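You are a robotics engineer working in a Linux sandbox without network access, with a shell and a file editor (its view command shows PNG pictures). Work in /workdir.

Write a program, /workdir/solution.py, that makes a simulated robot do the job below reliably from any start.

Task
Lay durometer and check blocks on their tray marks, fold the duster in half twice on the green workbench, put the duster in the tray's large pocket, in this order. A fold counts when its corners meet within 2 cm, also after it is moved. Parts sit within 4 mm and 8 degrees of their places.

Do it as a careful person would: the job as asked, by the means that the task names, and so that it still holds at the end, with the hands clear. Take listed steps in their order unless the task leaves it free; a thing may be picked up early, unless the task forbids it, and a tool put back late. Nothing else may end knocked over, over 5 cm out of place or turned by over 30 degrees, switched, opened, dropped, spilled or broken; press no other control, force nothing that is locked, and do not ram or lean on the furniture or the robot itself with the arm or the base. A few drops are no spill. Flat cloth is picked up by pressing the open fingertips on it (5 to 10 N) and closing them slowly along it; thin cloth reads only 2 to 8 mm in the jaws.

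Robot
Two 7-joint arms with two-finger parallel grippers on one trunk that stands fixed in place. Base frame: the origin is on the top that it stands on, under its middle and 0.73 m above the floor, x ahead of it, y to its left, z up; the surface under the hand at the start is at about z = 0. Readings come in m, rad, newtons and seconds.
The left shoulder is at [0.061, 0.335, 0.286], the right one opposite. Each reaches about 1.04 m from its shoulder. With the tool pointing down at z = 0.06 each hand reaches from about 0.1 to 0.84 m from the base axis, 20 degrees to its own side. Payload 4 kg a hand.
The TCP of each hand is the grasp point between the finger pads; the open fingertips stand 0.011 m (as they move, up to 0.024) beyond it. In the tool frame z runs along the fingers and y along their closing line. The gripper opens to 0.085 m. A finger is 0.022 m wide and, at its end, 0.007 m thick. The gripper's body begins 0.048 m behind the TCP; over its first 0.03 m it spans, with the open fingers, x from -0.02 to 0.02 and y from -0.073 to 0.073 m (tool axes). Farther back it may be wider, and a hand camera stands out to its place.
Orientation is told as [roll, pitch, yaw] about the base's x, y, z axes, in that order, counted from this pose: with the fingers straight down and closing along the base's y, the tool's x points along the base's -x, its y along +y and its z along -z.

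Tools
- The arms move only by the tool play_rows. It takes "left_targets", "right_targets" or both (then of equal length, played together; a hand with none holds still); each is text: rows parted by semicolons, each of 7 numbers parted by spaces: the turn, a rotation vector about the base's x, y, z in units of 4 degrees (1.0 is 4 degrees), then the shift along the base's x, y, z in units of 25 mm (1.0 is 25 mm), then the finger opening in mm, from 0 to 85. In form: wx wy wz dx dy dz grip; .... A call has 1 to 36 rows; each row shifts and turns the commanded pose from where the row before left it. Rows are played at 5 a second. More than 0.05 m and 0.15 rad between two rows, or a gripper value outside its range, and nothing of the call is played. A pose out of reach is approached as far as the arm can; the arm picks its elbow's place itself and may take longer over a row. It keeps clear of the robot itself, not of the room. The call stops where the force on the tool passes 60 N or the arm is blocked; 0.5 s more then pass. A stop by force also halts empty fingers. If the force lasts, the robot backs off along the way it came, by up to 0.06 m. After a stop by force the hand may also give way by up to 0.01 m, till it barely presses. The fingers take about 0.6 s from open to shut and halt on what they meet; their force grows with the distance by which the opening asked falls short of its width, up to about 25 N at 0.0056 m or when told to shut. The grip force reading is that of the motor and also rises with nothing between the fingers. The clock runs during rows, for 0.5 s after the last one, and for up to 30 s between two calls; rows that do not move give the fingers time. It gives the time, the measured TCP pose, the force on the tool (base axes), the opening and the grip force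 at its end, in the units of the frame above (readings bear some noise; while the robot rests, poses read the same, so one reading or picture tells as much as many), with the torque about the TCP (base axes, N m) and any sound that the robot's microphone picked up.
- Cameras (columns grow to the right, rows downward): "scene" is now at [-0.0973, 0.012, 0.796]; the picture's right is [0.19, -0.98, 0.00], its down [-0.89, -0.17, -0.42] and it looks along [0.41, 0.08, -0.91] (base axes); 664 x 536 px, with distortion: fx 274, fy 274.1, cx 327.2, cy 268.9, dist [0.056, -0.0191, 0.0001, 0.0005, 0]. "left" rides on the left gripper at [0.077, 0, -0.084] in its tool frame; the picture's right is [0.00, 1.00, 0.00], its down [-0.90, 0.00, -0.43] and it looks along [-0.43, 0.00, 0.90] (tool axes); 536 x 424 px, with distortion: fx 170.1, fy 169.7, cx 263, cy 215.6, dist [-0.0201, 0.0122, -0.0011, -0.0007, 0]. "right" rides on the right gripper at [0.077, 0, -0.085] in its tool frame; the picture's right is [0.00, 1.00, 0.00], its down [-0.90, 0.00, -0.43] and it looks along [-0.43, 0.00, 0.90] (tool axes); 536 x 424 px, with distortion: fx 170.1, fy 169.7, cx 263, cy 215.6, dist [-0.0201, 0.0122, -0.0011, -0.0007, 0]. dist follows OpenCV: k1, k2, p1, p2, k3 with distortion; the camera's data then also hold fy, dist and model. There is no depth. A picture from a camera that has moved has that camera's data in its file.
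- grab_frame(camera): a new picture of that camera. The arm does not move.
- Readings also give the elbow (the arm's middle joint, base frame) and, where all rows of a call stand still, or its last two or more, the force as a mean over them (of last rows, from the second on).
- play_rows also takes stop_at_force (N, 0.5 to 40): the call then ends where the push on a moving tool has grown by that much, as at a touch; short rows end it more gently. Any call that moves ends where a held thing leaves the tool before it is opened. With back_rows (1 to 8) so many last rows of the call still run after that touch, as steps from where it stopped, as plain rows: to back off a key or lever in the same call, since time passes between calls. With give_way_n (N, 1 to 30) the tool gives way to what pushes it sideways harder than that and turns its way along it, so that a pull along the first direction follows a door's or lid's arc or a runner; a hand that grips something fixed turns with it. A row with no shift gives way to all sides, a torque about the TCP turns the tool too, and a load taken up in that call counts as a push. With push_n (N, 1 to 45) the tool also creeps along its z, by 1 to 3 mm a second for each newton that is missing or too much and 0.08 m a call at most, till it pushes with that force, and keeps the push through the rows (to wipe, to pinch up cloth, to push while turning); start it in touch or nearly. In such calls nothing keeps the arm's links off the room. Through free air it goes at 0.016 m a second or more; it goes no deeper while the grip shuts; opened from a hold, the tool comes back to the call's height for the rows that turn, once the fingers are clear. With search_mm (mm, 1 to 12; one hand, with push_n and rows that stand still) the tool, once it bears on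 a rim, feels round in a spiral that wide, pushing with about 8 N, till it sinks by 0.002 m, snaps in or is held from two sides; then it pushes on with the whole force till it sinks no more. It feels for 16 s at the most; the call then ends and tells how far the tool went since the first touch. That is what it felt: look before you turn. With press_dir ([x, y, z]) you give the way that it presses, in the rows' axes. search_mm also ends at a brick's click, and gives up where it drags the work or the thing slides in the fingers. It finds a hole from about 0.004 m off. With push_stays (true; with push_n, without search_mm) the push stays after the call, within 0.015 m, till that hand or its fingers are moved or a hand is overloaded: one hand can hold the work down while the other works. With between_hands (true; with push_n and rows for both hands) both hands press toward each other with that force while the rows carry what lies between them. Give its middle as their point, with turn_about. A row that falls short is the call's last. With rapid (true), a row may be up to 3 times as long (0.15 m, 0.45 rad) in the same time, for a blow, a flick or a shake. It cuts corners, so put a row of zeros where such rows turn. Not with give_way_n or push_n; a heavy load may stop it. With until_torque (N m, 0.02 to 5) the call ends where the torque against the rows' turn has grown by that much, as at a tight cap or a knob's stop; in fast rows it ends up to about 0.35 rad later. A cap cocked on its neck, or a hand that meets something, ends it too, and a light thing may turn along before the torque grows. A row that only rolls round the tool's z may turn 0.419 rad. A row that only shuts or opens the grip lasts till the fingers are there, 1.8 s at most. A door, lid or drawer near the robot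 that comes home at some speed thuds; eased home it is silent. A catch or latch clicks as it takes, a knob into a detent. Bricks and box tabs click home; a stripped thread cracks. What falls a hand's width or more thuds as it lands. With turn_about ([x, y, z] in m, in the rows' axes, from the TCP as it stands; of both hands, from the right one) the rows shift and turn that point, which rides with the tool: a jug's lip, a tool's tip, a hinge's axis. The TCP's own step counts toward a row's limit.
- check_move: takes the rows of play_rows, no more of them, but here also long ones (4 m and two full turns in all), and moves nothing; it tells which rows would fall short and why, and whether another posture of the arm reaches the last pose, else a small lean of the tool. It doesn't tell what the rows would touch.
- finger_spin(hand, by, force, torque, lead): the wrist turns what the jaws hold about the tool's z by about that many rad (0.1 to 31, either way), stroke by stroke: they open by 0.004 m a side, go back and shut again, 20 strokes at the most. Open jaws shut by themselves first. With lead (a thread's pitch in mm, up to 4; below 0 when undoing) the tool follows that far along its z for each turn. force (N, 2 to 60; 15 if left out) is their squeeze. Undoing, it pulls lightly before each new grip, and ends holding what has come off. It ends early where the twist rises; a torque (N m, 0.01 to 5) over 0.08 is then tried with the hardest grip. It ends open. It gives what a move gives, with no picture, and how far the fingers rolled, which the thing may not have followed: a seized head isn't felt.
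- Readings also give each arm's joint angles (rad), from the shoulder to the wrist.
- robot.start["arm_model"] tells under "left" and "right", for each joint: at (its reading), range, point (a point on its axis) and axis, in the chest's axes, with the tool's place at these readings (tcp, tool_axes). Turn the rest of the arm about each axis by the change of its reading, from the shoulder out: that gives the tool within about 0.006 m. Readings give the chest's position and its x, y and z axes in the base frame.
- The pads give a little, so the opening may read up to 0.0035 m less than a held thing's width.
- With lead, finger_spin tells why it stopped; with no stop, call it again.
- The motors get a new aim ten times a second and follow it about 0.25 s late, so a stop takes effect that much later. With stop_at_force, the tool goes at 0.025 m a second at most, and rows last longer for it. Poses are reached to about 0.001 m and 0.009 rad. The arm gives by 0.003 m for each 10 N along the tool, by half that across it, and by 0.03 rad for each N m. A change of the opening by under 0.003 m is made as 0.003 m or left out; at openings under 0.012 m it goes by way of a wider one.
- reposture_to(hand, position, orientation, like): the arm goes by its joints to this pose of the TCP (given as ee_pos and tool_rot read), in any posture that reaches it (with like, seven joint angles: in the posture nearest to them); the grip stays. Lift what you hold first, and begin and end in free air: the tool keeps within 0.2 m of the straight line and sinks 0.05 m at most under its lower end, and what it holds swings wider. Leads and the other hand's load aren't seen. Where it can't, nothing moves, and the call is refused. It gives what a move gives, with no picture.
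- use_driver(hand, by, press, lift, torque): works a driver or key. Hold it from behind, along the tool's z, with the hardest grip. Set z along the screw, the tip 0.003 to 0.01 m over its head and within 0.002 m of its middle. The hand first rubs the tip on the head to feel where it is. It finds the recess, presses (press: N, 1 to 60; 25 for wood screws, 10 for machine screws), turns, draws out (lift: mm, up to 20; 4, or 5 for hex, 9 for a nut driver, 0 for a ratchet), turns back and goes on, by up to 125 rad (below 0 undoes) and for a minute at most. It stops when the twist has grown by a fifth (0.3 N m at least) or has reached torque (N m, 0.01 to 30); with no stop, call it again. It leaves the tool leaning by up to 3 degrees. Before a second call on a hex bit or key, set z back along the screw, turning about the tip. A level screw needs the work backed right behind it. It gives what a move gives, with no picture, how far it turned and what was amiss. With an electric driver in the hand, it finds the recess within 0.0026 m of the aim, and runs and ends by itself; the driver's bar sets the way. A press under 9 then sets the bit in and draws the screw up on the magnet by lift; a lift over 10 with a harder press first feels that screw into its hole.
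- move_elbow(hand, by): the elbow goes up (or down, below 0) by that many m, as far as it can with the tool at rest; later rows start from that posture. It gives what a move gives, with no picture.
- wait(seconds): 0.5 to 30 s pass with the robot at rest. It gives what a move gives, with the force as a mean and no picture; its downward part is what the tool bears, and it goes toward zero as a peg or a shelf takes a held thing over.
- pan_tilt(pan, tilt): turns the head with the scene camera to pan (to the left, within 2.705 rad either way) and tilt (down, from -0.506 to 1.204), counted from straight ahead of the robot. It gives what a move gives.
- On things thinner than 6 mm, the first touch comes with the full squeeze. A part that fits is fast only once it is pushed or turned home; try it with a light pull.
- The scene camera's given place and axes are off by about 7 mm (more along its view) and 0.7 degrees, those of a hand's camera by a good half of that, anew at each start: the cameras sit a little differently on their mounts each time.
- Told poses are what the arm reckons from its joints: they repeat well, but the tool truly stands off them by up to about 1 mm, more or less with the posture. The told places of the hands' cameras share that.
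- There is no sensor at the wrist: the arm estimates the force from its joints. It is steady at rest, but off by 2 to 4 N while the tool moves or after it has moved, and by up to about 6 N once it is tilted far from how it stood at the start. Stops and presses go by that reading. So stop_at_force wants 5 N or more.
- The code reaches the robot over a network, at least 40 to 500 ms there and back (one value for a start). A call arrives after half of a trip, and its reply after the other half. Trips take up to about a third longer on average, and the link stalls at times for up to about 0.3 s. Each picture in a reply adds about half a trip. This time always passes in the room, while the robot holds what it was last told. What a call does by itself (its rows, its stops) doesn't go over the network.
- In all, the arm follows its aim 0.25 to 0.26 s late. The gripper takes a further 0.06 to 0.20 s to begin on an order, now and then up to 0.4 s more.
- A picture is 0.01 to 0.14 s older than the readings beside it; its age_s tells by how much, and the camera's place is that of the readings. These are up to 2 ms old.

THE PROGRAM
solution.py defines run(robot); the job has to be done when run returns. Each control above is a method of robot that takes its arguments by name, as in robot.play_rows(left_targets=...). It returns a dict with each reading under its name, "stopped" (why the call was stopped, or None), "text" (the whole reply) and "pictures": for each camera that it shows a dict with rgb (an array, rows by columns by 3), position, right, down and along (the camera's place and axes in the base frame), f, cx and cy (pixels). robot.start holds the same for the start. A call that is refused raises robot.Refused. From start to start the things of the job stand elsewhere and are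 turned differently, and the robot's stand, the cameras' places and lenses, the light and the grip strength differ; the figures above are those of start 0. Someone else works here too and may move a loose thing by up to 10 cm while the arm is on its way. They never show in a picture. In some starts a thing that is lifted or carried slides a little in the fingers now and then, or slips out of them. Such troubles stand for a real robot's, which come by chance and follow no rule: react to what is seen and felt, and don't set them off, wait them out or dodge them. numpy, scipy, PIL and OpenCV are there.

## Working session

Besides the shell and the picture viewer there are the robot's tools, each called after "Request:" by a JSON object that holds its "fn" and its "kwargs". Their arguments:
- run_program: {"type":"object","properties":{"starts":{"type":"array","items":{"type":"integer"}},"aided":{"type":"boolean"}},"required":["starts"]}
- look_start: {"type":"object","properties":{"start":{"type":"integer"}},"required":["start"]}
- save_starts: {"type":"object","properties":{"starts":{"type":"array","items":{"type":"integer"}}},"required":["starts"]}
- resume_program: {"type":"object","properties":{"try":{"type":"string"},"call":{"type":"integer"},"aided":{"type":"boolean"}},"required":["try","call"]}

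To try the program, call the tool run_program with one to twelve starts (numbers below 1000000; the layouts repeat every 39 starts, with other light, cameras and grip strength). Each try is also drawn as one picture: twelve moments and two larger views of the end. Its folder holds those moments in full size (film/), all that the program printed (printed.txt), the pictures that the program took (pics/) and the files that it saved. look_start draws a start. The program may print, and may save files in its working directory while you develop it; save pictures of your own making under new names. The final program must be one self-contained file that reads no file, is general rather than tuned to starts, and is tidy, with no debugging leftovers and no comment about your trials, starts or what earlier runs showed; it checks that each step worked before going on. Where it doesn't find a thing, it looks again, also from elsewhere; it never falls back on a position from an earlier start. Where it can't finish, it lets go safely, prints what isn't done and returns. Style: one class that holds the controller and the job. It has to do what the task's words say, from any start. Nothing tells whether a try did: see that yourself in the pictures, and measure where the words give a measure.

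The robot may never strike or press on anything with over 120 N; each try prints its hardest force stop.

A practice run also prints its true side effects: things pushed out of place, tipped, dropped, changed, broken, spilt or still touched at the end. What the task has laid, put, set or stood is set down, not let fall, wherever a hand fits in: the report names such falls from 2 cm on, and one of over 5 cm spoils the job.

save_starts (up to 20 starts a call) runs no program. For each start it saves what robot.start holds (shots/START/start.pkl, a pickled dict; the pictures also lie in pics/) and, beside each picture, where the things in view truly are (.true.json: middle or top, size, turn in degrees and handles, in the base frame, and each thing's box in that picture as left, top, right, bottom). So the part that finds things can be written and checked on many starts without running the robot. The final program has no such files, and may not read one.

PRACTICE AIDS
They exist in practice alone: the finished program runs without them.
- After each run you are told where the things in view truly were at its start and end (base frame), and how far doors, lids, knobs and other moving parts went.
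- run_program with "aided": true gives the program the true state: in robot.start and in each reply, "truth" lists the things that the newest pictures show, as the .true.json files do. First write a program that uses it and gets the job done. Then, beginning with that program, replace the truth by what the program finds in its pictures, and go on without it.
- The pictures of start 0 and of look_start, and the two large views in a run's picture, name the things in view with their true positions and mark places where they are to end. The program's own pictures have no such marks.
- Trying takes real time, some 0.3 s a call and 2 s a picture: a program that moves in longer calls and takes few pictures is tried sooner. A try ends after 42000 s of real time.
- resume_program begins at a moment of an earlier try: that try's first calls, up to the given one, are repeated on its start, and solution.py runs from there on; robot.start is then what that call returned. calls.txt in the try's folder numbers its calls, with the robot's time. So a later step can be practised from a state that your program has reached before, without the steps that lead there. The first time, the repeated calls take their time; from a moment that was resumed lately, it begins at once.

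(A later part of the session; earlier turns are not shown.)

```bash
cd /workdir; cat src/e_parts.py
```

```text
    def survey(self):
        """Finds the bench, the tray, the duster and, roughly, the parts."""
        views = {camera: self.view(camera, picture, self.gains[camera]) for camera, picture in self.robot.start["pictures"].items()}
        view = views.pop("scene")
        self.find_bench(view)
        self.find_far_edge(views.values())
        self.find_marks(view)
        self.find_heap(view)
        for name in SHAPES:
            for point in self.candidates(view, name)[:1]:
                self.places[name] = Place(point, 0.0, 0.0)

    def views(self, hand, points):
        """Pictures of the bench, from the head and then from the hand above each of the points."""
        yield self.look("scene")
        for point in points:
            yield self.look_at(hand, point, 0.24, ahead=0.03)
            yield self.look("scene")

    def find_marks(self, view):
        if not self.find_tray(view):
            points = [SHOULDER["left"][:2] + 0.4 * towards(angle) for angle in (-0.2, -0.8, 0.3)]
            if not any(self.find_tray(view) for view in self.views("left", points)):
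                raise Setback("the tray was not found")

    # ----------------------------------------------------------------- parts

    def search(self, name):
        """Finds a part and measures it from close by."""
        points = [SHOULDER["right"][:2] + r * towards(angle) for r, angle in
                  ((0.25, -0.6), (0.4, 0.0), (0.3, 0.9), (0.58, 0.8), (0.42, -0.5))]
        tried = []
        for view in self.views("right", points):
            self.find_heap(view)
            for point in self.candidates(view, name)[:2]:
                earlier = sum(distance(point, other) < 0.03 for other in tried)
                if earlier < 3:
                    tried.append(point)
                    hand = self.nearest_hand(point)
                    yaw = self.easy_yaw(hand, point) + 1.2 * (-1) ** earlier if earlier else None
                    place = self.measure(hand, name, Place(point, 0.0, self.support(point)), yaw)
                    if place:
                        return place
        raise Setback("it was not found")

    def nearest_hand(self, point):
        return "left" if self.radius("left", point) < 0.6 else "right"

    def support(self, point):
        return POCKET_FLOOR if outside(point, self.tray_outline()) < 0 else 0.0

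    def measure(self, hand, name, place, yaw=None):
        """The part's place as seen from right above it, followed if it has moved."""
        for _ in range(3):
            self.sight = self.look_at(hand, place.point, place.base + 0.085, yaw)
            seen = self.part(self.sight, name, place.point, place.base)
            if seen is None or outside(seen.point, self.bench) > 0:
                return None
            settled, place = distance(seen.point, place.point) < 0.025, seen
            self.places[name] = place
            if settled:
                return place
        return None

    def grasp_pose(self, name, place, grasp):
        """Where the TCP is when the fingers hold the part."""
        shape = SHAPES[name]
        tilt = grasp.pitch * normal(towards(grasp.yaw))
        height = (shape.grip_height if grasp.final else 0.004) + 0.011 * abs(math.sin(grasp.pitch))
        middle = at(place.point + shape.grip_along * towards(place.angle), place.base + height + 0.005)
        return middle - attitude(grasp.yaw, tilt)[:, 2] * (tip_depth(1000 * shape.width) - 0.005), tilt

    def grasps(self, name, place):
        """The ways to take the part, best first. A final one lets the left hand lay it on its mark."""
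        shape = SHAPES[name]
        plan = plan_view(self.sight, place.point, 0.06, place.base + 0.015, 0.001)
        things = coloured(plan, "orange", *(BLOCKS if name == "durometer" else ("teal", *set(BLOCKS) - {name})))
        middle, options = place.point + shape.grip_along * towards(place.angle), []
        for hand in HANDS:
            for quarter in range(0, 4, 2 if name == "durometer" else 1):
                yaw = self.yaw_for(hand, middle, place.angle + quarter * PI / 2, 2 * PI)
                local = np.abs((plan.grid - middle) @ frame(yaw).T)
                crowded = things[(local[..., 0] < 0.014) & (np.abs(local[..., 1] - shape.width / 2 - 0.011) < 0.008)].mean()
                axis = normal(towards(yaw))
                tilt = max((self.lean(hand, at(middle, z), axis) for z in (0.03, 0.09)), key=np.linalg.norm)
                pitch = tilt @ axis
                final = hand == "left" and pitch == 0 and quarter % 2 == 0
                cost = 2 * abs(pitch) + (0.4 * quarter if final else 1.0) + 6 * crowded
                cost += 100 * self.strain(hand, at(middle, 0.03), tilt) + 0.05 * abs(yaw - self.pose(hand)[3])
                cost += 3 * max(0.0, abs(yaw - self.easy_yaw(hand, middle)) - 2.2)
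                cost += 3 * (distance(middle, SHOULDER[HANDS[hand == "left"]]) < 0.22)
                options.append((cost, Grasp(hand, yaw, pitch, final)))
        return [grasp for _, grasp in sorted(options)]

    def pick(self, name, place, choice):
        """Takes the part and lifts it a little."""
        for _ in range(3):
            grasp = self.grasps(name, place)[choice]
            hand, before = grasp.hand, place
            place = self.measure(hand, name, place, grasp.yaw)
            if place is None:
                raise Setback("it was lost from sight")
            change = wrap(place.angle - before.angle)
            if distance(place.point, before.point) < 0.012 and abs(change) < 0.2:
                break
        else:
            raise Setback("it does not lie still")
        grasp = grasp._replace(yaw=grasp.yaw + change)
        shape = SHAPES[name]
        goal, tilt = self.grasp_pose(name, place, grasp)
        if not self.move({hand: [way(goal + 0.05 * UP, grasp.yaw, 1000 * shape.width + 16, tilt), way(goal + 0.024 * UP, tilt=tilt)]}):
            raise Setback("the hand does not get to it")
        if not self.move({hand: way(goal, tilt=tilt)}, stop_at_force=12):
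            raise Setback("the fingers met something")
        self.move({hand: way(grip=0)})
        pose = self.pose(hand)
        offset = np.array([(place.point - pose[:2]) @ towards(pose[3]), place.base - pose[2]])
        hold = Hold(hand, name, grasp.pitch, offset, wrap(round((place.angle - grasp.yaw) / (PI / 2)) * PI / 2))
        self.check_hold(hold)
        self.hold = hold
        self.move({hand: way(pose[:3] + 0.03 * UP, tilt=tilt)}, step=0.02)
        self.check_hold(hold)
        return hold, grasp.final

    def holds(self, hold):
        return abs(self.width(hold.hand) - SHAPES[hold.name].width) < 0.004

    def check_hold(self, hold):
        if not self.holds(hold):
            raise Setback("it is not in the fingers")

    def held_at(self, hold, point, base, yaw):
        """The waypoint that brings the held part's underside to this point and height."""
        return way(at(point - hold.offset[0] * towards(yaw), base - hold.offset[1]), yaw, None, hold.pitch * normal(towards(yaw)))

    def route(self, hand, start, goal, margin):
        """The corners of a short way that does not lead over the duster, and the way's cost."""
        vias = np.stack(np.meshgrid(np.arange(0.14, 0.6, 0.03), np.arange(-0.5, 0.5, 0.03)), -1).reshape(-1, 2)
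        vias = np.vstack([(start + goal) / 2, vias[outside(vias, self.bench) < -0.04]])
        parts = np.linspace(0, 1, 12)[:, None, None]
        points = np.concatenate([start + parts * (vias - start), vias + parts * (goal - vias)])
        radii = self.radius(hand, points)
        inner, outer = min(0.28, *self.radius(hand, [start, goal])), max(0.66, *self.radius(hand, [start, goal]))
        barred = (radii < inner - 0.005) | (radii > outer + 0.005) | (distance(points, POSTS[0]) < 0.16)
        over = np.clip(margin - outside(points, self.heap), 0, None).max(0) if self.heap is not None else 0 * vias[:, 0]
        costs = distance(start, vias) + distance(vias, goal) + 10 * barred.any(0) + 10 * np.minimum(over, 0.06)
        best = np.argmin(costs)
        return vias[best], over[best] > 0.01, costs[best]

    def carry(self, hold, goal, yaw):
        """Carries the held part low over the bench."""
        hand, now = hold.hand, self.pose(hold.hand)
        start = now[:2] + hold.offset[0] * towards(now[3])
        via, over_heap, _ = self.route(hand, start, goal, SHAPES[hold.name].radius + 0.015)
        share = distance(start, via) / max(distance(start, via) + distance(via, goal), 1e-6)
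        middle = self.easy_yaw(hand, via) + (1 - share) * self.twist(hand) + share * (yaw - self.easy_yaw(hand, goal))
        stations = [(start, now[3])] + self.line(hand, start, via, now[3], middle) + self.line(hand, via, goal, middle, yaw)
        path = []
        for point, turn in stations[:-1]:
            position, _, _, tilt = self.held_at(hold, point, 0.085 if over_heap else CARRY, turn)
            path.append(way(position, turn, None, tilt if self.strain(hand, position, tilt) == 0 else None))
        arrived = self.move({hand: path + [self.held_at(hold, goal, CARRY, yaw)]}, step=0.04, hold=1)
        self.check_hold(hold)
        if not arrived:
            raise Setback("the hand did not get there")

    def free_spot(self, hold, for_hand):
        """A clear spot on the bench that both hands reach, and the yaw to set the part down with."""
        size, start = SHAPES[hold.name].radius, self.position(hold.hand)[:2]
        spots = np.stack(np.meshgrid(np.arange(0.16, 0.56, 0.03), np.arange(-0.33, 0.4, 0.03)), -1).reshape(-1, 2)
        room = [outside(spots, self.tray_outline()) - 0.03, -outside(spots, self.bench) - 0.025]
        room += [distance(spots, post) - 0.15 for post in POSTS]
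        room += [distance(spots, place.point) - SHAPES[name].radius - 0.025 for name, place in self.places.items() if name != hold.name]
        room += [outside(spots, self.heap) - 0.025] if self.heap is not None else []
        costs = 30 * np.clip(size - np.min(room, axis=0), 0, None) + distance(spots, start)
        for hand, reach in ((hold.hand, 0.63), (for_hand, 0.58)):
            costs += 20 * np.clip(np.abs(self.radius(hand, spots) - (reach + 0.3) / 2) - (reach - 0.3) / 2, 0, None)
        spot = min(spots[np.argsort(costs)[:25]], key=lambda spot: costs[distance(spots, spot).argmin()]
                   + self.route(hold.hand, start, spot, size + 0.015)[2] - distance(spot, start)
                   + self.route(for_hand, spot, self.in_tray(MARKS[hold.name]), size + 0.015)[2])

        def bother(yaw):
            position, _, _, tilt = self.held_at(hold, spot, 0.02, yaw)
            awkward = abs(wrap(yaw + hold.turn - self.easy_yaw(for_hand, spot)))
            return abs(yaw - self.pose(hold.hand)[3]) + 5 * max(0.0, awkward - 1.6) + 200 * self.strain(hold.hand, position, tilt)

        return spot, min(self.easy_yaw(hold.hand, spot) + np.linspace(-2.2, 2.2, 45), key=bother)

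    def lower(self, hold, point, base, yaw):
        """Lowers the held part until it bears on something, and tells at what height that was."""
        self.move({hold.hand: self.held_at(hold, point, base + 0.014, yaw)}, hold=1)
        self.check_hold(hold)
        self.move({hold.hand: self.held_at(hold, point, base - 0.002, yaw)}, stop_at_force=8, step=0.003)
        return self.position(hold.hand)[2] + hold.offset[1]

    def let_go(self, hand):
        pose, self.hold = self.pose(hand), None
        opening = min(85.0, max(20.0, 1000 * self.width(hand) + 11))
        self.move({hand: [way(grip=opening), way(pose[:3] + 0.05 * UP, tilt=pose[4:])]}, step=0.03)

    def hand_over(self, hold):
        """Sets the part down where the left hand can take it."""
        spot, yaw = self.free_spot(hold, "left")
        self.carry(hold, spot, yaw)
        self.lower(hold, spot, 0.0, yaw)
        self.let_go(hold.hand)
        self.places[hold.name] = Place(spot, yaw + hold.turn, 0.0)

    def insert(self, hold, feel):
        """Lays the held part into the recess of its mark."""
        hand, name = hold.hand, hold.name
        for _ in range(3):
            point = self.in_tray(MARKS[name])
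            yaw = self.yaw_for(hand, point, self.tray.angle - hold.turn, 2 * PI)
            self.carry(hold, point + (CAMERA_OFFSET + hold.offset[0]) * towards(yaw), yaw)
            view = self.look(hand)
            mark = self.mark(view, name, point)
            if mark is None:
                self.find_marks(self.look("scene"))
                continue
            self.note_mark(name, mark)
            if distance(mark.point, point) < 0.02:
                break
        else:
            raise Setback("its mark was not found")
        yaw += wrap(mark.angle - hold.turn - yaw)
        self.move({hand: self.held_at(hold, mark.point, CARRY, yaw)})
        base = self.lower(hold, mark.point, RECESS_FLOOR, yaw)
        if base > RECESS_FLOOR + 0.004 and feel:
            self.move({hand: way()}, push_n=10, search_mm=5)
            base = self.position(hand)[2] + hold.offset[1]
        if base > RECESS_FLOOR + 0.004:
            raise Setback("it does not go into its recess")
        self.let_go(hand)
        self.places[name] = mark

    def seated(self, name):
        """Whether the part lies on the floor of its recess."""
        mark = self.places[name]
        yaw = self.yaw_for("left", mark.point, mark.angle)
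        place = self.measure("left", name, mark, yaw)
        return place is not None and distance(place.point, mark.point) < 0.003 and abs(wrap(place.angle - mark.angle)) < 0.1

    def lay(self, name):
        """Takes one part to its mark."""
        place, insertions, mishaps = None, 0, 0
        for _ in range(12):
            try:
                place = place or self.search(name)
                handy = name == BLOCKS[-1] or name in BLOCKS and 0.3 < self.radius("right", place.point) < 0.56
                if handy and "right" not in self.calibrated and mishaps < 2:
                    self.calibrate("right", place.point, place.base + BLOCK.height)
                hold, final = self.pick(name, place, mishaps // 2 % 3)
                if not final:
                    self.hand_over(hold)
                    place, mishaps = self.places[name], 0
                    continue
                insertions += 1
                self.insert(hold, feel=insertions > 1)
                if self.seated(name):
                    return
                raise Setback("it does not sit in its recess")
            except Setback as setback:
                print("%s: %s" % (name, setback))
                mishaps += self.hold is None
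                place = self.places[name] if self.recover() else None
        raise Setback("the %s is not on its mark" % name)

    def recover(self):
        """Frees the fingers. True if they held a part, which now stands on the bench."""
        hold = self.hold
        if hold and self.holds(hold):
            try:
                self.hand_over(hold)
                return True
            except Setback:
                pose = self.pose(hold.hand)
                if self.holds(hold):
                    self.move({hold.hand: way(at(pose, -hold.offset[1]), tilt=pose[4:])}, stop_at_force=8)
        for hand in HANDS:
            if self.position(hand)[2] < 0.07 or self.grip[hand] == 0:
                self.let_go(hand)
        return False

    def lay_parts(self):
        for _ in range(3):
            self.calibrate("left", self.in_tray(MARKS["red"]), RECESS_FLOOR)
            if "left" in self.calibrated:
                break
            self.find_marks(self.look("left"))
        self.find_tray(self.look("left"))
        for name in SHAPES:
            self.lay(name)
```

```bash
cd /workdir; cat src/f_cloth.py src/g_unfold.py
```

```text
    # ----------------------------------------------------- seeing the duster

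    def outline(self, view, near, reach, step):
        """The points along the duster's edge on the bench, in order."""
        plan = plan_view(view, near, reach, 0.001, step)
        tray = np.vstack([self.tray_outline(), along_ray(view, self.tray_outline(), RIM, 0.0)])
        cloth = (plan.rgb[..., 1] < 0.78 * plan.rgb[..., 0]) & (plan.rgb[..., 0] > 0.12) & plan.seen
        cloth &= (outside(plan.grid, tray) > 4 * step) & (outside(plan.grid, self.bench) < 0.1)
        for patch in patches(plan, opened(plan, cloth, step), 0.001):
            if coloured(plan, "orange")[patch].mean() > 0.5:
                return contour(plan, patch)
        raise Setback("it is not in sight")

    def whole_outline(self):
        return self.outline(self.look("scene"), (0.35, self.bench[:, 1].mean()), (0.36, 0.62), 0.003)

    def sheet(self, near, height=0.29):
        """The whole duster as the right hand sees it from above."""
        for _ in range(3):
            edge = self.outline(self.look_at("right", near, height, PI, 0.057), near, 0.32, 0.0015)
            middle = (edge.min(0) + edge.max(0)) / 2
            if distance(middle, near) < 0.04:
                break
            near = middle
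        return sheet_of(edge)

    def locate(self):
        self.travel(self.parking(*HANDS))
        return self.sheet(self.whole_outline().mean(0))

    def corner_yaw(self, hand, corner):
        """A yaw with the jaws along the corner's bisector, if possible the one that suits the folding."""
        usual = self.yaw_for(hand, corner.tip, heading(corner.inward) + (-PI / 2 if hand == "left" else PI / 2), 2 * PI)
        return usual if abs(usual - self.easy_yaw(hand, corner.tip)) < 2.15 else self.yaw_for(hand, corner.tip, usual)

    def corner(self, view, guess, reach=0.06):
        corner = corner_of(self.outline(view, guess.tip, 0.15, 0.001), guess.tip, guess.inward, reach)
        if corner is None:
            raise Setback("its corner is not where it was expected")
        return corner

    def examine(self, guesses):
        """Looks at a corner from right above it with each of the hands."""
        corners = {}
        for _ in range(3):
            self.travel({hand: self.viewpoint(hand, guess.tip, 0.1, self.corner_yaw(hand, guess)) for hand, guess in guesses.items()})
            corners.update({hand: self.corner(self.look(hand), guess) for hand, guess in guesses.items()})
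            guesses = {hand: corners[hand] for hand, guess in guesses.items() if distance(corners[hand].tip, guess.tip) > 0.035}
            if not guesses:
                return corners
        raise Setback("it does not lie still")

    # --------------------------------------------------- fingers on the cloth

    def jaws(self, hand, pinch, opening, height):
        """The waypoint with the fingertips at this height and the inner finger on its anchor."""
        tilt = self.lean(hand, at(pinch.anchor + pinch.outward * pinch.opening / 4000, 0.02), normal(towards(pinch.yaw)))
        tips = at(pinch.anchor + pinch.outward * opening / 2000, height + 0.011 * math.sin(np.linalg.norm(tilt)))
        return way(tips - attitude(pinch.yaw, tilt)[:, 2] * tip_depth(opening), pinch.yaw, opening, tilt)

    def press(self, pinches, above, start=None):
        """Sets the fingertips on the cloth, and tells the heights to aim at for a steady pressure."""
        self.move({hand: [self.jaws(hand, pinch, pinch.opening if start is None else start, height) for height in (above, 0.01, -0.001)]
                   for hand, pinch in pinches.items()}, step=[0.045, 0.03, 0.006], hold=1)
        if self.state["stopped"] or any(distance(self.position(hand), self.aim[hand]) > 0.008 for hand in pinches):
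            raise Setback("the fingers did not get onto it")
        return {hand: self.position(hand)[2] - self.aim[hand][2] - 0.004 for hand in pinches}

    def gather(self, pinches, heights):
        """Closes the pressing fingers, so that a pleat rises between them."""
        self.move({hand: [self.jaws(hand, pinch, opening, heights[hand]) for opening in np.linspace(pinch.opening, 14, 8)]
                   + [self.jaws(hand, pinch, 0, heights[hand] + 0.001)] for hand, pinch in pinches.items()}, pressing=True, hold=2)

    def has_cloth(self, hand):
        return self.grip[hand] == 0 and self.width(hand) > 0.0007

    def check_cloth(self, *hands):
        if not all(self.has_cloth(hand) for hand in hands):
            raise Setback("it is not in the fingers")

    def take(self, pinches, above=0.04):
        self.gather(pinches, self.press(pinches, above))
        self.check_cloth(*pinches)

    def take_corners(self, corners):
        pinches = {hand: Pinch(corner.tip + INSET * corner.inward, -corner.inward, self.corner_yaw(hand, corner), CORNER_OPENING)
                   for hand, corner in corners.items()}
        self.take(pinches)
        self.finger_side.update({hand: wrap(pinch.yaw - heading(-pinch.outward)) for hand, pinch in pinches.items()})

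    def spread(self, pinches, above=0.012, start=0.0):
        """Opens the fingers while they press on the cloth, which smooths what lies between them, and lifts them."""
        heights = self.press(pinches, above, start)
        count = round(max(pinch.opening for pinch in pinches.values()) / 6)
        self.move({hand: [self.jaws(hand, pinch, opening, heights[hand]) for opening in np.linspace(14, pinch.opening, count)]
                   for hand, pinch in pinches.items()}, pressing=True, hold=2)
        for _ in range(2):
            if self.move({hand: [self.jaws(hand, pinch, pinch.opening, height) for height in (0.012, 0.06)] for hand, pinch in pinches.items()}):
                break

    def unhand(self, *hands, opening=22.0):
        """Opens the fingers where they are and lifts them off."""
        poses = {hand: self.pose(hand) for hand in hands}
        self.move({hand: [way(grip=opening)] + [way(pose[:3] + rise * UP, tilt=pose[4:]) for rise in (0.003, 0.015, 0.07)]
                   for hand, pose in poses.items()}, step=0.03)

    def fingertips(self, hand):
        pose = self.pose(hand)
        return pose[:3] + attitude(pose[3], pose[4:])[:, 2] * tip_depth(1000 * self.width(hand))

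    def held(self, points, height, yaws=None):
        """Waypoints for hands that hold the cloth, with the fingertips over these points."""
        goals = {}
        for hand, point in points.items():
            tilt = self.lean(hand, at(point, height + tip_depth(0)))
            goals[hand] = way(at(point, height) - attitude(0.0, tilt)[:, 2] * tip_depth(0), yaws and yaws[hand], None, tilt)
        return goals

    def convey(self, *stations, step=0.035, hold=0):
        """Takes the cloth through the stations, and checks that it is still held."""
        self.move({hand: [station[hand] for station in stations] for hand in stations[0]}, step=step, hold=hold)
        if self.state["stopped"]:
            raise Setback("the hands were stopped")
        self.check_cloth(*stations[0])

    def abreast(self, x, y, span):
        return {"left": np.array([x, y + span / 2]), "right": np.array([x, y - span / 2])}

    def span(self):
        return distance(self.fingertips("left"), self.fingertips("right"))

    def tauten(self, most):
        """Draws the hands apart until the cloth between them is taut, and tells at what distance it just hangs slack."""
        apart = at(unit((self.position("left") - self.position("right"))[:2]), 0.0) * (most - self.span()) / 2
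        self.move({hand: way(self.position(hand) + sense * apart, tilt=self.pose(hand)[4:]) for hand, sense in zip(HANDS, (1, -1))},
                  step=0.003, stop_at_force=7)
        self.check_cloth(*HANDS)
        return self.span() - 0.006

    def hang(self, y, span, yaws=None):
        """Lifts the duster clear of the bench, with the hands side by side."""
        self.convey(self.held({hand: self.fingertips(hand)[:2] for hand in HANDS}, 0.06), self.held(self.abreast(0.42, y, span), 0.34, yaws))

    def over_edge(self, y, span, length):
        """Stations that draw the hanging duster in over the bench's far edge, so that no corner tucks itself under."""
        return [self.held(self.abreast(self.far_edge + ahead, y, span), height)
                for ahead, height in ((0.055, 0.33), (0.055, length - 0.06), (-0.07, length - 0.13))]

    def put_down(self):
        """Lays whatever the hands still hold of the duster on the bench, and frees them."""
        holders = [hand for hand in HANDS if self.has_cloth(hand)]
        idle = [hand for hand in HANDS if hand not in holders]
        if idle:
            self.unhand(*idle, opening=50.0)
            self.travel(self.parking(*idle))
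        if holders:
            points = self.abreast(0.32, self.workplace(), min(self.span() - 0.02, 0.24) if len(holders) == 2 else 0.0)
            points = {hand: points[hand] for hand in holders}
            height = max(self.fingertips(hand)[2] for hand in holders)
            stations = [self.held({hand: point + (ahead, 0.0) for hand, point in points.items()}, z) for ahead, z in ((0.08, max(height, 0.1)), (0.0, 0.02))]
            self.move({hand: [station[hand] for station in stations] for hand in holders}, step=0.035)
            self.unhand(*holders, opening=50.0)

    # ------------------------------------------------------------- unfolding

    def tray_side(self):
        return self.tray_outline()[:, 1].min()

    def workplace(self):
        """The line beside the tray along which the duster is spread and folded."""
        return min(self.tray_side() - 0.2, -0.03)

    def trail(self, edge, side):
        """The right hand lifts the duster by its edge and drags it out, so that a corner trails behind."""
        inwards = np.array([unit(edge.mean(0) - point) for point in edge])
        spots = edge + 0.035 * inwards
        costs = [-inward @ towards(side) + 100 * self.strain("right", at(spot, 0.02), LEVEL) + 10 * (distance(spot, POSTS[0]) < 0.16)
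                 + 10 * (spot[0] > self.far_edge - 0.04 or outside(spot, self.tray_outline()) < 0.06) for spot, inward in zip(spots, inwards)]
        spot, inward = spots[np.argmin(costs)], inwards[np.argmin(costs)]
        pinch = Pinch(spot, LEVEL, self.yaw_for("right", spot, heading(inward) + PI / 2), 50.0)
        self.travel({"right": self.jaws("right", pinch, pinch.opening, 0.1), **self.parking("left")})
        self.take({"right": pinch}, 0.07)
        start = np.array([0.36, min(self.tray_side() + 0.02, 0.12)])
        end = start - (0.0, 0.52)
        self.convey(self.held({"right": spot}, 0.12), self.held({"right": start}, 0.48, {"right": self.easy_yaw("right", start)}), hold=3)
        self.convey(self.held({"right": (start + end) / 2}, 0.27), self.held({"right": end}, 0.05))

    def drape(self):
        """The left hand takes the trailing corner too, and both lay the duster out so that another corner trails."""
        edge, held = self.whole_outline(), self.fingertips("right")[:2]
        tip = edge[distance(edge, held).argmax()]
        self.take_corners(self.examine({"left": Corner(tip, unit(held - tip), 0.0, 0.0)}))
        left = np.array([min(self.far_edge - 0.31, 0.24), min(self.tray_side() - 0.06, 0.06)])
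        self.hang(left[1] - 0.17, self.span() - 0.01)
        span = self.tauten(0.45) - 0.004
        lag = min(0.33 - left[0], span / 2)
        ends = {"left": left, "right": left + (lag, -math.sqrt(span ** 2 - lag ** 2))}
        self.convey(*self.over_edge(left[1] - span / 2, span, 0.23), self.held(ends, 0.02))
        self.spread({"right": Pinch(ends["right"], LEVEL, self.pose("right")[3], 50.0)})
        return ends

    def take_apex(self, ends):
        """The right hand takes the corner that trails, which is next to the one in the left hand."""
        line = unit(ends["right"] - ends["left"])
        near = ends["left"] + 0.19 * (line + normal(line))
        self.travel({"right": self.viewpoint("right", near, 0.22, PI, 0.057)})
        edge = self.outline(self.look("right"), near, 0.3, 0.0015)
        tip = edge[(edge @ normal(line) - (distance(edge, ends["left"]) > SIDE)).argmax()]
        self.take_corners(self.examine({"right": Corner(tip, -normal(line), 0.0, 0.0)}))

    def holding_yaw(self, hand, degrees, point):
        """The yaw at which the finger that took the inner side of a corner stands in this direction, mirrored for the left hand."""
        inward = math.radians(-degrees if hand == "left" else degrees)
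        return self.yaw_for(hand, point, inward + self.finger_side[hand], 2 * PI)

    def lay_flat(self, face_up):
        """Both hands hold a corner. They hang the duster up and lay it down towards the robot.

        A corner that will lie with the same face up as it was taken is smoothed as it is released.
        Where that is not known, the cloth tells: it is longer between the hands when it is not twisted.
        """
        y, near = self.workplace(), min(self.far_edge - 0.32, 0.25)
        points = self.abreast(0.42, y, 0.2)

        def yaws(turned):
            return {hand: self.holding_yaw(hand, 45 if face_up.get(hand) else turned, points[hand]) for hand in HANDS}

        unknown = [hand for hand in HANDS if hand not in face_up]
        self.hang(y, 0.19, yaws(135))
        span = self.tauten(0.3)
        for hand in unknown:
            face_up[hand] = True
            self.convey(self.held(self.abreast(0.42, y, span - 0.035), 0.34, yaws(135)))
            other = self.tauten(0.3)
            face_up[hand], span = other > span, max(other, span)
            self.convey(self.held(self.abreast(0.42, y, min(span, other) - 0.01), 0.34, yaws(135)))
        ends = self.abreast(near, y, span - 0.004)
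        self.convey(*self.over_edge(y, span, SIDE - 0.035), self.held(self.abreast(near + 0.08, y, span - 0.01), 0.04, yaws(200)),
                    self.held(ends, 0.01, yaws(225)))
        loose = [hand for hand in HANDS if not face_up[hand]]
        if loose:
            self.unhand(*loose)
        if len(loose) < 2:
            self.spread({hand: Pinch(ends[hand], unit((-1, 1 if hand == "left" else -1)), self.pose(hand)[3], CORNER_OPENING)
                         for hand in HANDS if face_up[hand]})
        return np.array([near + SIDE / 2 - 0.035, y])

    def comb(self, corner):
        """Unrolls a turned-up corner: one finger pins the cloth while the other strokes it outwards."""
        anchor = corner.tip + 0.1 * corner.inward
        hand = min(HANDS, key=lambda hand: 100 * self.strain(hand, at(anchor - 0.02 * corner.inward, 0.02), LEVEL) + self.radius(hand, anchor))
        pinch = Pinch(anchor, -corner.inward, self.yaw_for(hand, anchor, heading(corner.inward) + PI / 2), 85.0)
        self.travel({hand: self.jaws(hand, pinch, 14.0, 0.07), **self.parking(HANDS[hand == "left"])})
        self.spread({hand: pinch}, 0.05, 14.0)

    def is_square(self, sheet):
        return enclosed(sheet.edge) > 0.85 * SIDE ** 2 and np.abs(2 * sheet.half - SIDE).max() < 0.025

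    def blunt(self, sheet):
        return [corner for corner in sheet.corners if corner.blunt > 0.008]

    def adjacent_corners(self, edge, turn_over):
        """Two corners of one side that the hands can take, and whether the duster will then keep its face up."""
        corners, options = sharp_corners(edge), []
        for left in corners:
            for right in corners:
                line = unit(right.tip - left.tip)
                face_up = left.inward @ normal(line) > 0
                across = normal(line) * (1 if face_up else -1)
                square = min(left.inward @ unit(line + across), right.inward @ unit(across - line)) > 0.9
                if square and 0.29 < distance(left.tip, right.tip) < SIDE + 0.02 and line[1] < 0.3:
                    cost = sum(30 * self.strain(hand, at(corner.tip + 0.04 * corner.inward, 0.02), LEVEL) + 30 * corner.blunt
                               + 10 * (corner.tip[0] > self.far_edge) for hand, corner in zip(HANDS, (left, right)))
                    options.append((cost + (face_up == turn_over), {"left": left, "right": right}, face_up))
        best = min(options, key=lambda option: option[0], default=None)
        return best[1:] if best and best[0] < 3 else None

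    def spread_out(self):
        """Gets the duster to lie flat and square, with four pointed corners."""
        sheet, area = None, 0.0
        for attempt in range(10):
            try:
                sheet = sheet or self.locate()
                if self.is_square(sheet):
                    for corner in self.blunt(sheet):
                        self.comb(corner)
                    sheet = self.sheet(sheet.middle) if self.blunt(sheet) else sheet
                    if self.is_square(sheet) and not self.blunt(sheet):
                        return sheet
                pair = self.adjacent_corners(sheet.edge, self.is_square(sheet))
                gaining, area = self.is_square(sheet) or enclosed(sheet.edge) > 1.1 * area, enclosed(sheet.edge)
                if pair and gaining:
                    self.take_corners(self.examine(pair[0]))
                    sheet = self.sheet(self.lay_flat(dict.fromkeys(HANDS, pair[1])))
                else:
                    self.trail(sheet.edge, 0.3 + 1.3 * attempt)
                    self.take_apex(self.drape())
                    sheet, area = self.sheet(self.lay_flat({"right": False})), 0.0
            except Setback as setback:
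                print("duster: %s" % setback)
                self.put_down()
                sheet = None
        raise Setback("the duster is not spread out")
```

```bash
cd /workdir; cat src/h_fold.py dev/u2.py dev/trace.py dev/hooks.py dev/mk.sh dev/cl.sh
```

```text
    # --------------------------------------------------------------- folding

    def fold_once(self, sheet):
        """Hangs the duster up by its far corners, lays its lower half down and brings the held corners onto the free ones."""
        self.take_corners(self.examine({"left": sheet.corners[0], "right": sheet.corners[3]}))
        y, far, span = self.workplace(), 0.47, SIDE - math.sqrt(2) * INSET - 0.004
        points = self.abreast(0.42, y, span)
        self.hang(y, span - 0.004, {hand: self.holding_yaw(hand, 135, points[hand]) for hand in HANDS})
        self.convey(*self.over_edge(y, span, SIDE - 0.035), self.held(self.abreast(far - 0.215, y, span), 0.14),
                    self.held(self.abreast(far - 0.2, y, span), 0.115), hold=1)
        tips = self.abreast(far, y, SIDE)
        corners = {hand: self.corner(self.look(hand), Corner(tips[hand], unit((-1, -sense)), 0.0, 0.0)) for hand, sense in zip(HANDS, (1, -1))}
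        line = corners["left"].tip - corners["right"].tip
        if not all(is_sharp(corner, 1.5) for corner in corners.values()) or abs(np.linalg.norm(line) - SIDE) > 0.015:
            raise Setback("its lower corners do not lie flat")
        back = normal(unit(line))
        pinches = {}
        for hand, sense in zip(HANDS, (1, -1)):
            inward = unit(back - sense * unit(line))
            pinches[hand] = Pinch(corners[hand].tip + INSET * inward, -inward,
                                  self.yaw_for(hand, tips[hand], heading(inward) + self.finger_side[hand], 2 * PI), CORNER_OPENING)
        yaws = {hand: pinch.yaw for hand, pinch in pinches.items()}
        self.convey(*(self.held({hand: pinch.anchor + short * back for hand, pinch in pinches.items()}, height, yaws)
                      for short, height in ((0.15, 0.112), (0.112, 0.108), (0.05, 0.075), (0.018, 0.03))), step=0.03)
        self.spread(pinches)
        return (corners["left"].tip + corners["right"].tip) / 2 + back * SIDE / 4

    def asymmetry(self, hand, strip):
        """By how much the folded strip is longer to the left of the hand than to its right."""
        local = (self.outline(self.look(hand), self.position(hand)[:2], 0.2, 0.001) - self.position(hand)[:2]) @ frame(strip.angle).T
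        inwards = local[:, 0] * (1 if hand == "left" else -1)
        ends = local[(inwards > 0.0) & (inwards < 0.04), 1]
        return np.percentile(ends, 90) + np.percentile(ends, 10)

    def fold_again(self, strip):
        """Pinches the strip along its middle, lifts it so that it doubles and lays it down towards the tray."""
        along = towards(strip.angle)
        spots = {"left": strip.middle + along * (strip.half[0] - 0.14), "right": strip.middle + along * (strip.half[0] - 0.02)}
        pinches = {hand: Pinch(spots[hand], LEVEL, self.yaw_for(hand, spots[hand], strip.angle + turn, 2 * PI), 59.0)
                   for hand, turn in zip(HANDS, (0.0, PI))}
        self.travel({hand: self.jaws(hand, pinch._replace(anchor=pinch.anchor + 0.06 * sense * normal(along)), pinch.opening, 0.08)
                     for (hand, pinch), sense in zip(pinches.items(), (1, -1))})
        for _ in range(3):
            heights = self.press(pinches, 0.05)
            for hand in ("right", "left"):
                self.gather({hand: pinches[hand]}, heights)
            offsets = [self.asymmetry(hand, strip) for hand in HANDS]
            if all(0.003 < self.width(hand) < 0.008 for hand in HANDS) and np.abs(offsets).max() < 0.014:
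                break
            self.spread(pinches)
        else:
            raise Setback("it was not pinched along its middle")
        spots["left"] = spots["left"] - 0.002 * along

        def station(shift, height):
            return self.held({hand: spot + shift * normal(along) for hand, spot in spots.items()}, height)

        self.convey(station(0.0, 0.05), station(-0.03, 0.12), station(-0.08, 0.17), step=0.03, hold=2)
        self.convey(station(-0.08, 0.15), station(-0.04, 0.12), station(0.09, 0.025), station(0.11, 0.008), step=0.025)
        self.unhand(*HANDS, opening=30.0)
        return strip.middle + 0.035 * normal(along)

    def stow(self, packet):
        """Takes the folded duster by its last crease and draws it over the tray's rim into the pocket."""
        across = normal(towards(packet.angle))
        crease = packet.middle + across * packet.half[1]
        pinch = Pinch(crease - 0.012 * across, LEVEL, self.yaw_for("left", crease, packet.angle + PI, 2 * PI), 44.0)
        self.travel({"left": self.jaws("left", pinch, pinch.opening, 0.08), **self.parking("right")})
        self.move({"left": [self.jaws("left", pinch, opening, height) for opening, height in ((44.0, 0.04), (44.0, 0.004), (0.0, 0.004))]}, step=0.02, hold=2)
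        self.check_cloth("left")
        pocket, rim_side = self.in_tray(POCKET), self.tray_side()
        yaw = {"left": self.yaw_for("left", pocket, PI, 2 * PI)}
        self.convey(self.held({"left": pinch.anchor + 0.01 * across}, 0.03), self.held({"left": (pocket[0], rim_side - 0.01)}, 0.07, yaw),
                    self.held({"left": pocket}, 0.06), self.held({"left": pocket + (0.0, 0.075)}, POCKET_FLOOR + 0.008), step=0.025)
        self.unhand("left", opening=30.0)
_unhand = Job.unhand
def unhand(j, *h, **k):
    peek(j, h[0], 'before unhand'); _unhand(j, *h, **k)
Job.unhand = unhand
def folds(j, s):
    strip = j.sheet(j.fold_once(s), 0.2)
    j.examine({'left': strip.corners[0], 'right': strip.corners[3]})
    packet = j.sheet(j.fold_again(strip), 0.15)
    j.stow(packet)
    j.look_at('left', j.in_tray(POCKET), 0.15); peek(j, 'left', 'END')
def everything(j):
    j.survey()
    if PARTS: j.lay_parts()
    log('PARTS DONE'); limit(j, 270)
    for attempt in range(2):
        try: return folds(j, j.spread_out())
        except Setback as e: log('SETBACK', e); j.put_down()
def run(robot): guarded(Job(robot), everything)
import traceback, functools
def near_truth(j, name, point):
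    T = [t for t in j.state.get('truth', []) if t['name'] == ('dial durometer' if name == 'durometer' else 'check block')]
    return min(T, key=lambda t: distance(t['centre'], point)) if T else None
_look = Job.look
def look(j, camera):
    r = j.robot.grab_frame(camera=camera); j.state['truth'] = r.get('truth', []); _N[0] += 1
    v = j.view(camera, r['pictures'][camera], j.gains[camera])
    pickle.dump(dict(picture=r['pictures'][camera], camera=camera, gain=j.gains[camera], mount=j.mounts[camera].copy(), truth=r.get('truth', []), state={k: v for k, v in j.state.items() if k not in ('pictures', 'arm_model')}), open('look_%03d.pkl' % _N[0], 'wb'))
    return v
Job.look = look
def fmt(x):
    if isinstance(x, Place): return 'P(%.1f %.1f a%.1f z%.0f)' % (1000 * x.point[0], 1000 * x.point[1], math.degrees(x.angle), 1000 * x.base)
    if isinstance(x, Corner): return 'C(%.0f %.0f in%.0f a%.0f b%.0f)' % (*(1000 * x.tip), math.degrees(heading(x.inward)), math.degrees(x.angle), 1000 * x.blunt)
    if isinstance(x, Pinch): return 'Pi(%.0f %.0f y%.2f w%.0f)' % (*(1000 * x.anchor), x.yaw, x.opening)
    if isinstance(x, Sheet): return 'S(%s %s a%.0f b%s area %.2f)' % (mm(x.middle), mm(2 * x.half), math.degrees(x.angle), mm([c.blunt for c in x.corners]), enclosed(x.edge) / SIDE ** 2)
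    if isinstance(x, dict): return '{' + ' '.join(k[0] + ':' + fmt(v) for k, v in x.items()) + '}'
    if isinstance(x, np.ndarray) and x.size > 8: return 'edge'
    if isinstance(x, Hold): return 'H(%s %s %.2f %.1f)' % (x.hand[0], x.name[0], x.pitch, x.turn)
    if isinstance(x, View): return 'view%d' % _N[0]
    if isinstance(x, np.ndarray): return str(x.round(3).tolist())
    if isinstance(x, (float, np.floating)): return '%.4f' % x
    if isinstance(x, (tuple, list)): return '[' + ' '.join(fmt(y) for y in x) + ']'
    return str(x)
def trace(name, after=None):
    f = getattr(Job, name)
    @functools.wraps(f)
    def g(j, *a, **k):
        try: r = f(j, *a, **k)
        except Setback as e: log('%.0f' % j.state['t'], name, fmt(a), 'SETBACK', e); raise
        log('%.0f' % j.state['t'], name, fmt(a), '->', fmt(r), after(j, a, r) if after else '')
        return r
    setattr(Job, name, g)
def cmp_truth(j, a, r):
    t = r and near_truth(j, a[1], r.point)
    return 'err %s yaw %.1f z %s tilt %s' % ((1000 * (r.point - t['centre'][:2])).round(1), math.degrees(wrap(r.angle - math.radians(t['yaw']))), t['centre'][2], t['tilt']) if t else ''
def held(j, a, r):
    t = near_truth(j, a[1], j.position('left')); p = j.pose('left')
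    return 'held rel %s z %.4f yaw %.1f tilt %s' % ((1000 * frame(p[3]) @ (t['centre'][:2] - p[:2])).round(1), t['centre'][2] - p[2], t['yaw'] - math.degrees(wrap(p[3])), t['tilt']) if t else ''
trace('part', cmp_truth); trace('mark', held); trace('calibrate', lambda j, a, r: str(j.mounts[a[0]].round(4)))
trace('pick', lambda j, a, r: 'w %s' % j.width(r[0].hand)); trace('lower', lambda j, a, r: 'touch' if j.state['stopped'] else ''); trace('seated'); trace('lay');

def cloth(j, a=None, r=None):
    d = truth(j, 'duster')
    return 'view%d ' % _N[0] + (' '.join(mm(c) for c in d[0]['own_corners']) + ' open %s top %s' % (d[0]['lies_open'], d[0]['top_z']) if d else '')
def hands(j, a=None, r=None): return ' '.join('%s%s w%.1f F%s' % (h[0], mm(j.position(h)), 1000 * j.width(h), np.round(j.state[h + '_contact_force']).astype(int).tolist()) for h in HANDS)
trace('gather', hands); trace('spread', hands); trace('tauten', hands)
trace('whole_outline', lambda j, a, r: 'area %.2f box %s ' % (enclosed(r) / SIDE ** 2, fmt(box_around(r))) + cloth(j))
_raise = Job.raise_elbow
def raise_elbow(j, h):
    q = list(j.state[h + '_joint angles']); t = j.state['t']; _raise(j, h)
    if t != j.state['t']: log('reposture', h, q, j.state[h + '_joint angles'], j.state['t'] - t)
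Job.raise_elbow = raise_elbow
def guarded(j, f):
    try: f(j)
    except Exception: log(traceback.format_exc()); print(traceback.format_exc()[-200:])
    log('done', j.state['t'], time.time() - _T0)

def gapstr(j):
    d = truth(j, 'duster')
    if not d: return ''
    C = np.array(d[0]['own_corners']); D = [(np.linalg.norm(C[a] - C[b]), a, b) for a in range(4) for b in range(a)]
    return ' gaps ' + ' '.join('%d%d%s' % (a, b, mm(C[a] - C[b])) for n, a, b in D if n < 0.08) + ' max %d' % (1000 * max([n for n, a, b in D if n < 0.08] or [0]))
trace('sheet', lambda j, a, r: cloth(j) + gapstr(j)); trace('corner', cloth); trace('asymmetry', lambda j, a, r: cloth(j) + gapstr(j))
for n in ('trail', 'drape', 'take_apex', 'lay_flat', 'comb', 'adjacent_corners', 'fold_once', 'fold_again', 'stow', 'put_down', 'spread_out'): trace(n)
def peek(j, camera, tag):
    j.look(camera); log('%.0f' % j.state['t'], 'peek', tag, cloth(j), gapstr(j), hands(j))
class Enough(Exception): pass
def limit(j, seconds):
    end = j.state['t'] + seconds; play = j.play
    def limited(rows, **k):
        if j.state['t'] > end: raise Enough()
        return play(rows, **k)
    j.play = limited


# ---- dev hooks
import pickle, time
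_LOG = open('log.txt', 'w'); _T0 = time.time(); _N = [0]
def log(*a): print(*a, file=_LOG, flush=True)
def mm(a): return '(' + ' '.join('%d' % round(1000 * v) for v in a) + ')'
def truth(j, name): return [t for t in j.state.get('truth', []) if t['name'] == name]
def snap(j, cam, tag='', quiet=False):
    r = j.robot.grab_frame(camera=cam); j.state.update(r)
    pickle.dump(dict(j.state), open('snap_%03d_%s_%s.pkl' % (_N[0], cam, tag), 'wb')); _N[0] += 1
    d = truth(j, 'duster')
    if d:
        if not quiet: log('snap', _N[0] - 1, tag, ' '.join(mm(c) for c in d[0]['own_corners']), d[0]['lies_open'])
        return np.array(d[0]['own_corners'])
def show(j, tag, h): log(tag, 't', j.state['t'], h, mm(j.position(h)), 'F', j.state[h + '_contact_force'], 'w', j.width(h), j.state[h + '_grasp_force'])
_move = Job.move
def move(j, paths, **kw):
    ok = _move(j, paths, **kw)
    if not ok and 'stop_at_force' not in kw:
        log('  SHORT t', j.state['t'], j.state['stopped'], [l for l in j.state['text'].split('\n') if 'short' in l or 'reach' in l][:2])
        for h in paths: log('   ', h, 'miss', (j.pose(h) - j.aim[h]).round(3), 'aim', j.aim[h].round(3), j.state[h + '_joint angles'])
    return ok
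Job.move = move
#!/bin/bash
# mk.sh exp "extra line"
cd /workdir; (cat src/[a-y]_*.py dev/hooks.py dev/trace.py dev/$1.py; echo "$2") > solution.py; python3 -m py_compile solution.py; rm -rf __pycache__
#!/bin/bash
# cl.sh run start... : cloth part of the log, compact
r=$1; shift
for s in "$@"; do echo "== $s"; sed -n '/PARTS DONE/,$p' runs/${r}_start$s/log.txt | grep -v '^  File\|^    [a-z~^]\|^Traceback\|^     \|peek before\|^$' | sed -e 's/ -> None//; s/\[{[^]]*Pi([^]]*\]//; s/\[S([^]]*\]//; s/\[view[0-9]* C([^)]*)\]//; s/\[edge [^]]*\]//; s/ F\[[^]]*\]//g; s/whole_outline \[\] -> edge\(.*\) box .*\] [-0-9.]*\]/whole\1/' | cut -c1-${W:-230}; done
```

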